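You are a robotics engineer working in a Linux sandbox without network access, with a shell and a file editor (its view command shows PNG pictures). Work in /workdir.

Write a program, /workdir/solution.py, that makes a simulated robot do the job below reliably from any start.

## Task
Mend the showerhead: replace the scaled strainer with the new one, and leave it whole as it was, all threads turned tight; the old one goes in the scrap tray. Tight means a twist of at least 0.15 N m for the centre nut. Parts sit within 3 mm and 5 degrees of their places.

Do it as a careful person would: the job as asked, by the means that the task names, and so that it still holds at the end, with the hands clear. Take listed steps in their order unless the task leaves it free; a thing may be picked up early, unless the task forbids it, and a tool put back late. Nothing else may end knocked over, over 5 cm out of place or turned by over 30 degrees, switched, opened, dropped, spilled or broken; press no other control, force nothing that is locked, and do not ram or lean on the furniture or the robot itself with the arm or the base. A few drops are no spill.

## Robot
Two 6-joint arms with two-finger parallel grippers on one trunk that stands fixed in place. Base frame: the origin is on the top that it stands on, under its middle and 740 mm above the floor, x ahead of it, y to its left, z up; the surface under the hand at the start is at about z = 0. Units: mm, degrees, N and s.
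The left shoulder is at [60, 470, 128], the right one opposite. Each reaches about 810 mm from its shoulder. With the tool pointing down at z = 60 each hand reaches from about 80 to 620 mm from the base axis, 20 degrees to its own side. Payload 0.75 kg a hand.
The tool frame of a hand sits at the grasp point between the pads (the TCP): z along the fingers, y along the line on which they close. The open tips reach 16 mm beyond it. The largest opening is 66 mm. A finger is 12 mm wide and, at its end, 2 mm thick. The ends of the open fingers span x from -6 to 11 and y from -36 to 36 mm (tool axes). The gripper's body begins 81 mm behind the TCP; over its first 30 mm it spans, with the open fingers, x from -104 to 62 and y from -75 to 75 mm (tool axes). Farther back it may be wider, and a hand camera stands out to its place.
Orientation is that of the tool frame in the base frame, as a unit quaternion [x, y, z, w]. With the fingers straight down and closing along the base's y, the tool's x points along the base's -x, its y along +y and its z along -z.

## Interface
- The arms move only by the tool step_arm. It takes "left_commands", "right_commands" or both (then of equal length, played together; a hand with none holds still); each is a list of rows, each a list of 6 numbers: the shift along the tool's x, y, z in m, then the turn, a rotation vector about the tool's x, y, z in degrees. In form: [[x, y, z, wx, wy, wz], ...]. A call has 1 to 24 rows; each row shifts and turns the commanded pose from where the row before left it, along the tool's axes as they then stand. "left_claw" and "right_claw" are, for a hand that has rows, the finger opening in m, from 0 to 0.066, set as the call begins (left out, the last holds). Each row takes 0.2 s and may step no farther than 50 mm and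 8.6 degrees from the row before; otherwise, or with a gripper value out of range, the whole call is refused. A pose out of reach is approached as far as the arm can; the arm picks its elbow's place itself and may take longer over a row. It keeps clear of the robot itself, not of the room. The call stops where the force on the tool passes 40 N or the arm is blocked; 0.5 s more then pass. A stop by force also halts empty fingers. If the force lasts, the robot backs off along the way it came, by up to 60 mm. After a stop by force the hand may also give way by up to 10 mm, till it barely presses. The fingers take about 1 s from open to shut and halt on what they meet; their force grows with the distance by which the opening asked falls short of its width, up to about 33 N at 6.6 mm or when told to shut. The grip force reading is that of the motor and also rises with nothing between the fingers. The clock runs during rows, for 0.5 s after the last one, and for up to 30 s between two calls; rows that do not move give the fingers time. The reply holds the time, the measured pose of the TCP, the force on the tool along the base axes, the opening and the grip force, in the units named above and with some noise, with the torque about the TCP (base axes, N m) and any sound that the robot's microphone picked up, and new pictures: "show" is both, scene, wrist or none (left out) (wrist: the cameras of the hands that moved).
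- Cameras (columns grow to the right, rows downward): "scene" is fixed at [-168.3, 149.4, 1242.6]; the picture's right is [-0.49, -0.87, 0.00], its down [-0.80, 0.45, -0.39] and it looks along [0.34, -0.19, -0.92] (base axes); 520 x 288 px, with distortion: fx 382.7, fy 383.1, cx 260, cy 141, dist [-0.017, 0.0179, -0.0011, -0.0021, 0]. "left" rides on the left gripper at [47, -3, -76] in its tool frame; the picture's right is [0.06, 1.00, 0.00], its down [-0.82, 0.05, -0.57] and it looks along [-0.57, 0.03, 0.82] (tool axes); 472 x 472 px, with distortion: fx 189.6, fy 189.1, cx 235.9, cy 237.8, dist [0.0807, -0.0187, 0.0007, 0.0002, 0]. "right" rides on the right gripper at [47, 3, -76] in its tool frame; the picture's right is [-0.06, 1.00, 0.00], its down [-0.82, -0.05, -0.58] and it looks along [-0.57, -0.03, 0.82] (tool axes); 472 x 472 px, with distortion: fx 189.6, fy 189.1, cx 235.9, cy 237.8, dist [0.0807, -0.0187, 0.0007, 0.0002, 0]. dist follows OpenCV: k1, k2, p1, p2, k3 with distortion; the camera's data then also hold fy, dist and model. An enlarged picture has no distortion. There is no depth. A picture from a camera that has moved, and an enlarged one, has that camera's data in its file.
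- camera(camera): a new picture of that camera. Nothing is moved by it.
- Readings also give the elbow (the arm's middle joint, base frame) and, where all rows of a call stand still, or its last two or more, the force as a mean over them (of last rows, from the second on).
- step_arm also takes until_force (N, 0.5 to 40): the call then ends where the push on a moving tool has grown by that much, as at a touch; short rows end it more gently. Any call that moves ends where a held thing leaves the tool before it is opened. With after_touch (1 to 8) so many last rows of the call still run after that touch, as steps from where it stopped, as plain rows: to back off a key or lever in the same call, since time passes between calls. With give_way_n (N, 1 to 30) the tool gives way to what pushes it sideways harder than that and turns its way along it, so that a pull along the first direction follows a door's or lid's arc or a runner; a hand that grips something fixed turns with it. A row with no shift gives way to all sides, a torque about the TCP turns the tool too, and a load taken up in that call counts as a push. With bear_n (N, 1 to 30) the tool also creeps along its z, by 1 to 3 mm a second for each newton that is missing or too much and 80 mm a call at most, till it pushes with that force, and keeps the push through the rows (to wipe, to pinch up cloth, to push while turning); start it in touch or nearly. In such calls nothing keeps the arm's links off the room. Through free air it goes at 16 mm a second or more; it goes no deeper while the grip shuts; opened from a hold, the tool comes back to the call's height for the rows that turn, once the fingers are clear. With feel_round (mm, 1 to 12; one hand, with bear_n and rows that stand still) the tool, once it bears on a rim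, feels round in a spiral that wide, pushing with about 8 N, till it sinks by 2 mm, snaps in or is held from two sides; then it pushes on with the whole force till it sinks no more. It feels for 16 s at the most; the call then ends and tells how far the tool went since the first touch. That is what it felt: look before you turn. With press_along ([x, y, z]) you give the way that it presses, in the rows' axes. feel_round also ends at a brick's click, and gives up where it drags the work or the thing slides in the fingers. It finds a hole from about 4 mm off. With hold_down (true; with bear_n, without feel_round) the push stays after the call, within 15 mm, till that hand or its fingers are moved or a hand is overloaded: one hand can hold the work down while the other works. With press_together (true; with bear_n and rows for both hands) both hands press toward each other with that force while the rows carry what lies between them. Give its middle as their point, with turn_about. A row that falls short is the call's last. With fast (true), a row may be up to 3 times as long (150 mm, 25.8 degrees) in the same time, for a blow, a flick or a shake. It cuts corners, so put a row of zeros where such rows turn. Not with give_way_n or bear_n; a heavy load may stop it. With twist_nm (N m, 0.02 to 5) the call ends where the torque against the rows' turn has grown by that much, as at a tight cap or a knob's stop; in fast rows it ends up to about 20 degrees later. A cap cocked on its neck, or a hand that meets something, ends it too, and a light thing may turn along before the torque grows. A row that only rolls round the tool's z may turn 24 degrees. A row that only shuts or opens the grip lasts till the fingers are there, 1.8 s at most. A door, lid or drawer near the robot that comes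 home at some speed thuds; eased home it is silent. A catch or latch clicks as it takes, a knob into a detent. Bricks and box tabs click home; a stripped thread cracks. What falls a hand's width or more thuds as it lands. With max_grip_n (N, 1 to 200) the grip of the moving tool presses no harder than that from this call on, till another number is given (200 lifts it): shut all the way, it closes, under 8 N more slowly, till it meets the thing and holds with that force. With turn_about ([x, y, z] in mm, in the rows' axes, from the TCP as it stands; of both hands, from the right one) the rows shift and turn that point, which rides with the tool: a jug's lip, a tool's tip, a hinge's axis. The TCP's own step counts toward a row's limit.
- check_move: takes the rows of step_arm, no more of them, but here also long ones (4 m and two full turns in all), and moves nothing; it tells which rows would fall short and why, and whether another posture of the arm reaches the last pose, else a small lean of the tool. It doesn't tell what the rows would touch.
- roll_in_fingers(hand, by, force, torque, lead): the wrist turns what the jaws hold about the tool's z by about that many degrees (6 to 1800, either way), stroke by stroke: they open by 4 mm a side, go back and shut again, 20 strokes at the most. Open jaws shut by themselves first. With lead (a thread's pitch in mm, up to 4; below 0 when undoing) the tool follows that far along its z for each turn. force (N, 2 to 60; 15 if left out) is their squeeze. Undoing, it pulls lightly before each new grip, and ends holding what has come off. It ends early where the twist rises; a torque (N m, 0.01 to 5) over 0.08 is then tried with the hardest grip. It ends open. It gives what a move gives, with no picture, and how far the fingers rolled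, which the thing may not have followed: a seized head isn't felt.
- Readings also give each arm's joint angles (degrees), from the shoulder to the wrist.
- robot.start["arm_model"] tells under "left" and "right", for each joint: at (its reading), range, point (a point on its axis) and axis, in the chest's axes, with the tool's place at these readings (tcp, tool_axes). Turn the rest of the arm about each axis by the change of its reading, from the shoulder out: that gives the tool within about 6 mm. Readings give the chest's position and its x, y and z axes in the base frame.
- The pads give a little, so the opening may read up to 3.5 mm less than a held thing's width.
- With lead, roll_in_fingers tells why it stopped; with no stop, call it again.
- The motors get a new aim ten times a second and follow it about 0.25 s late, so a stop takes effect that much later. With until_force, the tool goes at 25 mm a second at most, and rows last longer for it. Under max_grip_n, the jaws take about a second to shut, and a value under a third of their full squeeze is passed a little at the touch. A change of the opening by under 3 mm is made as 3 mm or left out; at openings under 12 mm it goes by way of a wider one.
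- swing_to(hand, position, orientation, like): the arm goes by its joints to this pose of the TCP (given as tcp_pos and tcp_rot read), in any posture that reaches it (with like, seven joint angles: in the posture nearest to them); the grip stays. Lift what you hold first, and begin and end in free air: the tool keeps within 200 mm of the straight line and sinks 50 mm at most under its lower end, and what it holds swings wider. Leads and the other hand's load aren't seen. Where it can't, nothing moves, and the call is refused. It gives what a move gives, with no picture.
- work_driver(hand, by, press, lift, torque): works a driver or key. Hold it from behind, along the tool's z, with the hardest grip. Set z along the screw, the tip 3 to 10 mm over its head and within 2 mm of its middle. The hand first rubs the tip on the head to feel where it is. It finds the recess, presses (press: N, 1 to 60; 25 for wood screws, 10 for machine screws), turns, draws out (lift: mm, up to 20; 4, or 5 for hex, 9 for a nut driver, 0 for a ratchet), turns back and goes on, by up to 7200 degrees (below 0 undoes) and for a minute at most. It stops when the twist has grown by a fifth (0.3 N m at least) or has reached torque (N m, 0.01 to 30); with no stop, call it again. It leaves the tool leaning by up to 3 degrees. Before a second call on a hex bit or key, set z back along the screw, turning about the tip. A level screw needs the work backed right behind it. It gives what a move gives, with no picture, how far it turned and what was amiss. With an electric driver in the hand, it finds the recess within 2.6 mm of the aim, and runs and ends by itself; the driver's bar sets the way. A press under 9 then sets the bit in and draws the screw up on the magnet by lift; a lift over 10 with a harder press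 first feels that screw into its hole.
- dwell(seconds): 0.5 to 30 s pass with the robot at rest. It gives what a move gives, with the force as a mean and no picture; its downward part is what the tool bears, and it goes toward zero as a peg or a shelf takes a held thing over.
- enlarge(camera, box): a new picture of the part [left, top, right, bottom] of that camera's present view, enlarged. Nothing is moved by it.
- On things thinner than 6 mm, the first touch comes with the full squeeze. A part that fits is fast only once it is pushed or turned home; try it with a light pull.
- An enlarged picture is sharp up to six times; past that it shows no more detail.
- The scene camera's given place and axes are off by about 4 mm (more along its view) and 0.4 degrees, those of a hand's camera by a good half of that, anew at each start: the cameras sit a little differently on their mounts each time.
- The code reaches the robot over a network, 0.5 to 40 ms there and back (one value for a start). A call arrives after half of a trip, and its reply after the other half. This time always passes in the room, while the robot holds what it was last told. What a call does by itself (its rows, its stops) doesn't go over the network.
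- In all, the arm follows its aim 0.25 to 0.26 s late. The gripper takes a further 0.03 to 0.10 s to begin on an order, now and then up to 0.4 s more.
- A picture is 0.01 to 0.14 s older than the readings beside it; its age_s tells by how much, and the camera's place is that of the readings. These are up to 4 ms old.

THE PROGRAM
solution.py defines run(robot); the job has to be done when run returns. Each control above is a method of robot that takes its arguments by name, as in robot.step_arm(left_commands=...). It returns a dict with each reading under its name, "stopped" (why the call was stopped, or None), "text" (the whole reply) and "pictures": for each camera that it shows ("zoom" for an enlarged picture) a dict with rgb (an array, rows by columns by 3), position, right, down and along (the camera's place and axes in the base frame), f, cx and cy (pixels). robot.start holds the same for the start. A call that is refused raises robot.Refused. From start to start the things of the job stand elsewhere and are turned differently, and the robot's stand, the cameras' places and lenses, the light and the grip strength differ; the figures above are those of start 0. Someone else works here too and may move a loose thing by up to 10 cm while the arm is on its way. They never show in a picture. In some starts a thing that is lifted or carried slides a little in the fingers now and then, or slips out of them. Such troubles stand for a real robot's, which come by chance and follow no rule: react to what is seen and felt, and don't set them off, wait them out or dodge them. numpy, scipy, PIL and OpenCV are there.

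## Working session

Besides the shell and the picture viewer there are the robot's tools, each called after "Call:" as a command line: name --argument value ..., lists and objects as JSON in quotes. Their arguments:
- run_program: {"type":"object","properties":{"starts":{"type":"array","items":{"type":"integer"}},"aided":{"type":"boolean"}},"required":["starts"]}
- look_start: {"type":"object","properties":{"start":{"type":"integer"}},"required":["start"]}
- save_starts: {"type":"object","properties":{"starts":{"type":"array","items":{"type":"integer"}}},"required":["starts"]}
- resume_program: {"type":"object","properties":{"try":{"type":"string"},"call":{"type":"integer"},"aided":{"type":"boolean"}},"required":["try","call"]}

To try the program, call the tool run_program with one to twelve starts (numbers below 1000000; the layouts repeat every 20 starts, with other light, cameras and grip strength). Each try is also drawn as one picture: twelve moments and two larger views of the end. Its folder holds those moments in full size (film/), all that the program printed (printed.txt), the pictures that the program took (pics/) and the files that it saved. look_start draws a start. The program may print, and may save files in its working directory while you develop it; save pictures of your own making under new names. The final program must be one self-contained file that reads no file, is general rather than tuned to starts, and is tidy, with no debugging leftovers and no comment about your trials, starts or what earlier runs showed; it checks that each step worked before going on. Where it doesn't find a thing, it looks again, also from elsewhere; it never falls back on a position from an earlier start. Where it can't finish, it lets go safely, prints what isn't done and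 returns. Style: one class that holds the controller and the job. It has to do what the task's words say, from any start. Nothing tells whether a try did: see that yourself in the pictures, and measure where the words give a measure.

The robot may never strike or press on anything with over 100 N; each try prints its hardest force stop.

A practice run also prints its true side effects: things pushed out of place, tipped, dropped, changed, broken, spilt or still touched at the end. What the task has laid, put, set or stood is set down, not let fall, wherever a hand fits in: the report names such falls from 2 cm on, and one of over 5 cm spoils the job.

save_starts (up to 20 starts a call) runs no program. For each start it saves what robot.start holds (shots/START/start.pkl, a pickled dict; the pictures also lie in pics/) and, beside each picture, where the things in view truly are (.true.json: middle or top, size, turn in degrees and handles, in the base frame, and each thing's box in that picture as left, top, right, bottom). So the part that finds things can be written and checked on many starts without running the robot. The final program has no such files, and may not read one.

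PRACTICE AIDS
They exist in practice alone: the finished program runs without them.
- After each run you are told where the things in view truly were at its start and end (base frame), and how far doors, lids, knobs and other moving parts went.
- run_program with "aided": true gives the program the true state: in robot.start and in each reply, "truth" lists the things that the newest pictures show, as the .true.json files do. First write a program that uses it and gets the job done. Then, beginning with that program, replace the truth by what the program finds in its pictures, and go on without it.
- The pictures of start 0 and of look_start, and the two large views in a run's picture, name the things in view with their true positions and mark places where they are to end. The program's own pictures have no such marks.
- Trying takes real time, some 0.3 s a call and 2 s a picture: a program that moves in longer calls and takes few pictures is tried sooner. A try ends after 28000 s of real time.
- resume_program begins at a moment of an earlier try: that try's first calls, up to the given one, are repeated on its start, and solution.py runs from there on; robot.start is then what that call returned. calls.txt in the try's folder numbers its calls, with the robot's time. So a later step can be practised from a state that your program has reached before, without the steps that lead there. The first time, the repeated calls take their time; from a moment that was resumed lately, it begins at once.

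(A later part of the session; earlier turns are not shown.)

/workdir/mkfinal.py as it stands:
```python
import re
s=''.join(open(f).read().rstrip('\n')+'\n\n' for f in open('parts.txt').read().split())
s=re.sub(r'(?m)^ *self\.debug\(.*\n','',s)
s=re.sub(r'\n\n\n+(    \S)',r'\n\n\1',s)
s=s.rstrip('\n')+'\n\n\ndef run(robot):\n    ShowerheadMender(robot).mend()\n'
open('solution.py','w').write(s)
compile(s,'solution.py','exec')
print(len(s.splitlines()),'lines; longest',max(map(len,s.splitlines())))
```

Call:
run_program --starts '[100,101,102,103,104,105,106,107,108,109]'

```text
start 100: the program ran to its end; ended at 1149 s after 736 calls; force stops 0; side effects: none; picture: runs/046_start100/film.png
truly, at the start (base frame, mm): new strainer middle [292.0, 85.0, 18.0], turned 152.0 degrees; spray plate middle [265.0, -40.0, 97.0], turned -90.0 degrees; centre nut middle [265.0, -40.0, 112.0], turned -90.0 degrees; scrap tray top [345.0, -240.0, 15.0], turned -90.0 degrees; showerhead middle [265.0, -40.0, 63.0], turned -90.0 degrees; scrap tray middle [345.0, -240.0, 24.0], turned -90.0 degrees; showerhead leaflet middle [539.0, -29.0, 133.0], turned -90.0 degrees; showerhead work board middle [275.0, -40.0, 6.0], turned -90.0 degrees
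truly, at the end (base frame, mm): water spreader middle [265.0, -40.0, 83.0], turned -91.0 degrees; spray plate middle [265.0, -41.0, 97.0], turned -90.0 degrees; centre nut middle [265.0, -41.0, 112.0], turned 168.0 degrees; scaled strainer middle [343.0, -241.0, 22.0], turned -131.0 degrees; scrap tray top [345.0, -240.0, 15.0], turned -90.0 degrees; scrap tray middle [345.0, -240.0, 24.0], turned -90.0 degrees; showerhead middle [265.0, -41.0, 63.0], turned -91.0 degrees
Trouble: the new strainer is not where it was.
Trouble: stopped in row 11 (right hand): the held thing left the tool; the commanded pose is now the measured one.
The centre nut takes a twist of 0.29 N m.
The showerhead is mended.

start 101: the program ran to its end; ended at 974 s after 631 calls; force stops 0; side effects: none; picture: runs/046_start101/film.png
truly, at the start (base frame, mm): new strainer middle [344.0, 207.0, 18.0], turned -54.0 degrees; spray plate middle [315.0, 10.0, 97.0], turned -90.0 degrees; centre nut middle [315.0, 10.0, 112.0], turned -90.0 degrees; scrap tray top [395.0, -190.0, 15.0], turned -90.0 degrees; scrap tray middle [395.0, -190.0, 24.0], turned -90.0 degrees; showerhead middle [315.0, 10.0, 63.0], turned -90.0 degrees; showerhead work board middle [325.0, 10.0, 6.0], turned -90.0 degrees; showerhead leaflet middle [599.0, -3.0, 133.0], turned -89.0 degrees
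truly, at the end (base frame, mm): new strainer middle [314.0, 10.0, 70.0], turned -72.0 degrees; water spreader middle [315.0, 11.0, 83.0], turned -89.0 degrees; spray plate middle [315.0, 10.0, 97.0], turned -91.0 degrees; centre nut middle [315.0, 10.0, 112.0], turned 178.0 degrees; scaled strainer middle [392.0, -191.0, 22.0], turned -167.0 degrees; scrap tray top [395.0, -190.0, 15.0], turned -90.0 degrees; scrap tray middle [395.0, -190.0, 24.0], turned -90.0 degrees
Trouble: the spray plate is not where it was.
The centre nut takes a twist of 0.29 N m.
The showerhead is mended.

start 102: the program ran to its end; ended at 902 s after 600 calls; force stops 0; side effects: none; picture: runs/046_start102/film.png
truly, at the start (base frame, mm): new strainer middle [344.0, 132.0, 18.0], turned -56.0 degrees; spray plate middle [265.0, -40.0, 97.0], turned -90.0 degrees; centre nut middle [265.0, -40.0, 112.0], turned -90.0 degrees; scrap tray top [345.0, -240.0, 15.0], turned -90.0 degrees; scrap tray middle [345.0, -240.0, 24.0], turned -90.0 degrees; showerhead middle [265.0, -40.0, 63.0], turned -90.0 degrees; showerhead leaflet middle [547.0, 11.0, 133.0], turned -92.0 degrees; showerhead work board middle [275.0, -40.0, 6.0], turned -90.0 degrees
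truly, at the end (base frame, mm): new strainer middle [265.0, -40.0, 70.0], turned -105.0 degrees; spray plate middle [265.0, -39.0, 97.0], turned -91.0 degrees; centre nut middle [265.0, -39.0, 112.0], turned 172.0 degrees; scaled strainer middle [342.0, -241.0, 22.0], turned -131.0 degrees; scrap tray top [345.0, -240.0, 15.0], turned -90.0 degrees; scrap tray middle [345.0, -240.0, 24.0], turned -90.0 degrees; showerhead middle [265.0, -39.0, 63.0], turned -90.0 degrees
Trouble: the new strainer is not where it was.
The centre nut takes a twist of 0.28 N m.
The showerhead is mended.

start 103: the program ran to its end; ended at 866 s after 591 calls; force stops 0; side effects: none; picture: runs/046_start103/film.png
truly, at the start (base frame, mm): new strainer middle [321.0, 81.0, 18.0], turned 136.0 degrees; spray plate middle [315.0, -40.0, 97.0], turned -90.0 degrees; centre nut middle [315.0, -40.0, 112.0], turned -90.0 degrees; scrap tray top [395.0, -240.0, 15.0], turned -90.0 degrees; showerhead middle [315.0, -40.0, 63.0], turned -90.0 degrees; scrap tray middle [395.0, -240.0, 24.0], turned -90.0 degrees; showerhead work board middle [325.0, -40.0, 6.0], turned -90.0 degrees; showerhead leaflet middle [600.0, -71.0, 133.0], turned -91.0 degrees
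truly, at the end (base frame, mm): new strainer middle [315.0, -41.0, 70.0], turned -73.0 degrees; spray plate middle [316.0, -41.0, 97.0], turned -95.0 degrees; centre nut middle [315.0, -41.0, 112.0], turned 105.0 degrees; scaled strainer middle [392.0, -242.0, 22.0], turned -142.0 degrees; scrap tray top [395.0, -240.0, 15.0], turned -90.0 degrees; scrap tray middle [395.0, -240.0, 24.0], turned -90.0 degrees
The centre nut takes a twist of 0.28 N m.
The showerhead is mended.

start 104: the program ran to its end; ended at 836 s after 568 calls; force stops 0; side effects: none; picture: runs/046_start104/film.png
truly, at the start (base frame, mm): new strainer middle [485.0, -4.0, 18.0], turned -71.0 degrees; spray plate middle [365.0, -40.0, 97.0], turned -90.0 degrees; centre nut middle [365.0, -40.0, 112.0], turned -90.0 degrees; scrap tray top [445.0, -240.0, 15.0], turned -90.0 degrees; showerhead middle [365.0, -40.0, 63.0], turned -90.0 degrees; scrap tray middle [445.0, -240.0, 24.0], turned -90.0 degrees; showerhead work board middle [375.0, -40.0, 6.0], turned -90.0 degrees; showerhead leaflet middle [647.0, -69.0, 133.0], turned -89.0 degrees
truly, at the end (base frame, mm): new strainer middle [365.0, -40.0, 70.0], turned -130.0 degrees; spray plate middle [365.0, -40.0, 97.0], turned -91.0 degrees; centre nut middle [365.0, -40.0, 112.0], turned 156.0 degrees; scaled strainer middle [444.0, -242.0, 22.0], turned -144.0 degrees; scrap tray top [445.0, -240.0, 15.0], turned -90.0 degrees; scrap tray middle [445.0, -240.0, 24.0], turned -90.0 degrees
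The centre nut takes a twist of 0.27 N m.
The showerhead is mended.

start 105: the program ran to its end; ended at 907 s after 589 calls; force stops 0; side effects: none; picture: runs/046_start105/film.png
truly, at the start (base frame, mm): new strainer middle [346.0, 156.0, 18.0], turned -145.0 degrees; spray plate middle [315.0, -90.0, 97.0], turned -90.0 degrees; centre nut middle [315.0, -90.0, 112.0], turned -90.0 degrees; scrap tray top [395.0, -290.0, 15.0], turned -90.0 degrees; showerhead middle [315.0, -90.0, 63.0], turned -90.0 degrees; scrap tray middle [395.0, -290.0, 24.0], turned -90.0 degrees; showerhead work board middle [325.0, -90.0, 6.0], turned -90.0 degrees; showerhead leaflet middle [597.0, -85.0, 133.0], turned -91.0 degrees
truly, at the end (base frame, mm): new strainer middle [328.0, -114.0, 70.0], turned -139.0 degrees; spray plate middle [328.0, -114.0, 97.0], turned -118.0 degrees; centre nut middle [329.0, -114.0, 112.0], turned 133.0 degrees; scaled strainer middle [394.0, -291.0, 22.0], turned -117.0 degrees; scrap tray top [395.0, -290.0, 15.0], turned -90.0 degrees; scrap tray middle [395.0, -290.0, 24.0], turned -90.0 degrees; showerhead middle [329.0, -114.0, 63.0], turned -117.0 degrees; showerhead work board middle [325.0, -90.0, 6.0], turned -90.0 degrees
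The centre nut takes a twist of 0.29 N m.
The showerhead is mended.

start 106: the program ran to its end; ended at 1007 s after 645 calls; force stops 0; side effects: none; picture: runs/046_start106/film.png
truly, at the start (base frame, mm): new strainer middle [384.0, 199.0, 18.0], turned -81.0 degrees; spray plate middle [265.0, -40.0, 97.0], turned -90.0 degrees; centre nut middle [265.0, -40.0, 112.0], turned -90.0 degrees; scrap tray top [345.0, -240.0, 15.0], turned -90.0 degrees; showerhead middle [265.0, -40.0, 63.0], turned -90.0 degrees; scrap tray middle [345.0, -240.0, 24.0], turned -90.0 degrees; showerhead work board middle [275.0, -40.0, 6.0], turned -90.0 degrees; showerhead leaflet middle [540.0, -56.0, 133.0], turned -89.0 degrees
truly, at the end (base frame, mm): new strainer middle [265.0, -40.0, 70.0], turned 153.0 degrees; spray plate middle [264.0, -40.0, 97.0], turned -90.0 degrees; centre nut middle [265.0, -40.0, 112.0], turned 170.0 degrees; scaled strainer middle [344.0, -238.0, 22.0], turned -130.0 degrees; scrap tray top [345.0, -240.0, 15.0], turned -90.0 degrees; scrap tray middle [345.0, -240.0, 24.0], turned -90.0 degrees
Trouble: the new strainer is not where it was.
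The centre nut takes a twist of 0.28 N m.
The showerhead is mended.

start 107: the program ran to its end; ended at 1033 s after 677 calls; force stops 0; side effects: none; picture: runs/046_start107/film.png
truly, at the start (base frame, mm): new strainer middle [344.0, 105.0, 18.0], turned -176.0 degrees; spray plate middle [365.0, 10.0, 97.0], turned -90.0 degrees; centre nut middle [365.0, 10.0, 112.0], turned -90.0 degrees; scrap tray top [445.0, -190.0, 15.0], turned -90.0 degrees; showerhead middle [365.0, 10.0, 63.0], turned -90.0 degrees; scrap tray middle [445.0, -190.0, 24.0], turned -90.0 degrees; showerhead work board middle [375.0, 10.0, 6.0], turned -90.0 degrees; showerhead leaflet middle [641.0, -10.0, 133.0], turned -89.0 degrees
truly, at the end (base frame, mm): new strainer middle [365.0, 11.0, 70.0], turned 45.0 degrees; water spreader middle [365.0, 10.0, 83.0], turned -91.0 degrees; spray plate middle [365.0, 10.0, 97.0], turned -89.0 degrees; centre nut middle [365.0, 10.0, 112.0], turned -100.0 degrees; scaled strainer middle [443.0, -194.0, 22.0], turned 18.0 degrees; scrap tray top [445.0, -190.0, 15.0], turned -90.0 degrees; scrap tray middle [445.0, -190.0, 24.0], turned -90.0 degrees
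The centre nut takes a twist of 0.27 N m.
The showerhead is mended.

start 108: the program ran to its end; ended at 887 s after 599 calls; force stops 0; side effects: none; picture: runs/046_start108/film.png
truly, at the start (base frame, mm): new strainer middle [460.0, 299.0, 18.0], turned -125.0 degrees; spray plate middle [365.0, 10.0, 97.0], turned -90.0 degrees; centre nut middle [365.0, 10.0, 112.0], turned -90.0 degrees; scrap tray top [445.0, -190.0, 15.0], turned -90.0 degrees; showerhead middle [365.0, 10.0, 63.0], turned -90.0 degrees; showerhead work board middle [375.0, 10.0, 6.0], turned -90.0 degrees; scrap tray middle [445.0, -190.0, 24.0], turned -90.0 degrees; showerhead leaflet middle [655.0, -93.0, 133.0], turned -90.0 degrees
truly, at the end (base frame, mm): new strainer middle [364.0, 10.0, 70.0], turned -128.0 degrees; water spreader middle [365.0, 10.0, 83.0], turned -90.0 degrees; spray plate middle [365.0, 10.0, 97.0], turned -89.0 degrees; centre nut middle [365.0, 10.0, 112.0], turned -178.0 degrees; scaled strainer middle [443.0, -190.0, 22.0], turned 12.0 degrees; scrap tray top [445.0, -190.0, 15.0], turned -90.0 degrees; scrap tray middle [445.0, -190.0, 24.0], turned -90.0 degrees
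The centre nut takes a twist of 0.28 N m.
The showerhead is mended.

start 109: the program ran to its end; ended at 884 s after 582 calls; force stops 0; side effects: none; picture: runs/046_start109/film.png
truly, at the start (base frame, mm): new strainer middle [293.0, 343.0, 18.0], turned -33.0 degrees; spray plate middle [215.0, 60.0, 97.0], turned -90.0 degrees; centre nut middle [215.0, 60.0, 112.0], turned -90.0 degrees; scrap tray top [295.0, -140.0, 15.0], turned -90.0 degrees; showerhead middle [215.0, 60.0, 63.0], turned -90.0 degrees; showerhead leaflet middle [503.0, 139.0, 133.0], turned -91.0 degrees; showerhead work board middle [225.0, 60.0, 6.0], turned -90.0 degrees; scrap tray middle [295.0, -140.0, 24.0], turned -90.0 degrees
truly, at the end (base frame, mm): new strainer middle [215.0, 60.0, 70.0], turned -74.0 degrees; water spreader middle [214.0, 59.0, 83.0], turned -89.0 degrees; spray plate middle [216.0, 59.0, 97.0], turned -91.0 degrees; centre nut middle [215.0, 59.0, 112.0], turned 81.0 degrees; scaled strainer middle [295.0, -140.0, 22.0], turned -105.0 degrees; scrap tray top [295.0, -140.0, 15.0], turned -90.0 degrees; scrap tray middle [295.0, -140.0, 24.0], turned -90.0 degrees; showerhead leaflet middle [503.0, 139.0, 133.0], turned -91.0 degrees; showerhead middle [215.0, 59.0, 63.0], turned -90.0 degrees; showerhead work board middle [225.0, 60.0, 6.0], turned -90.0 degrees
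The centre nut takes a twist of 0.29 N m.
The showerhead is mended.
```

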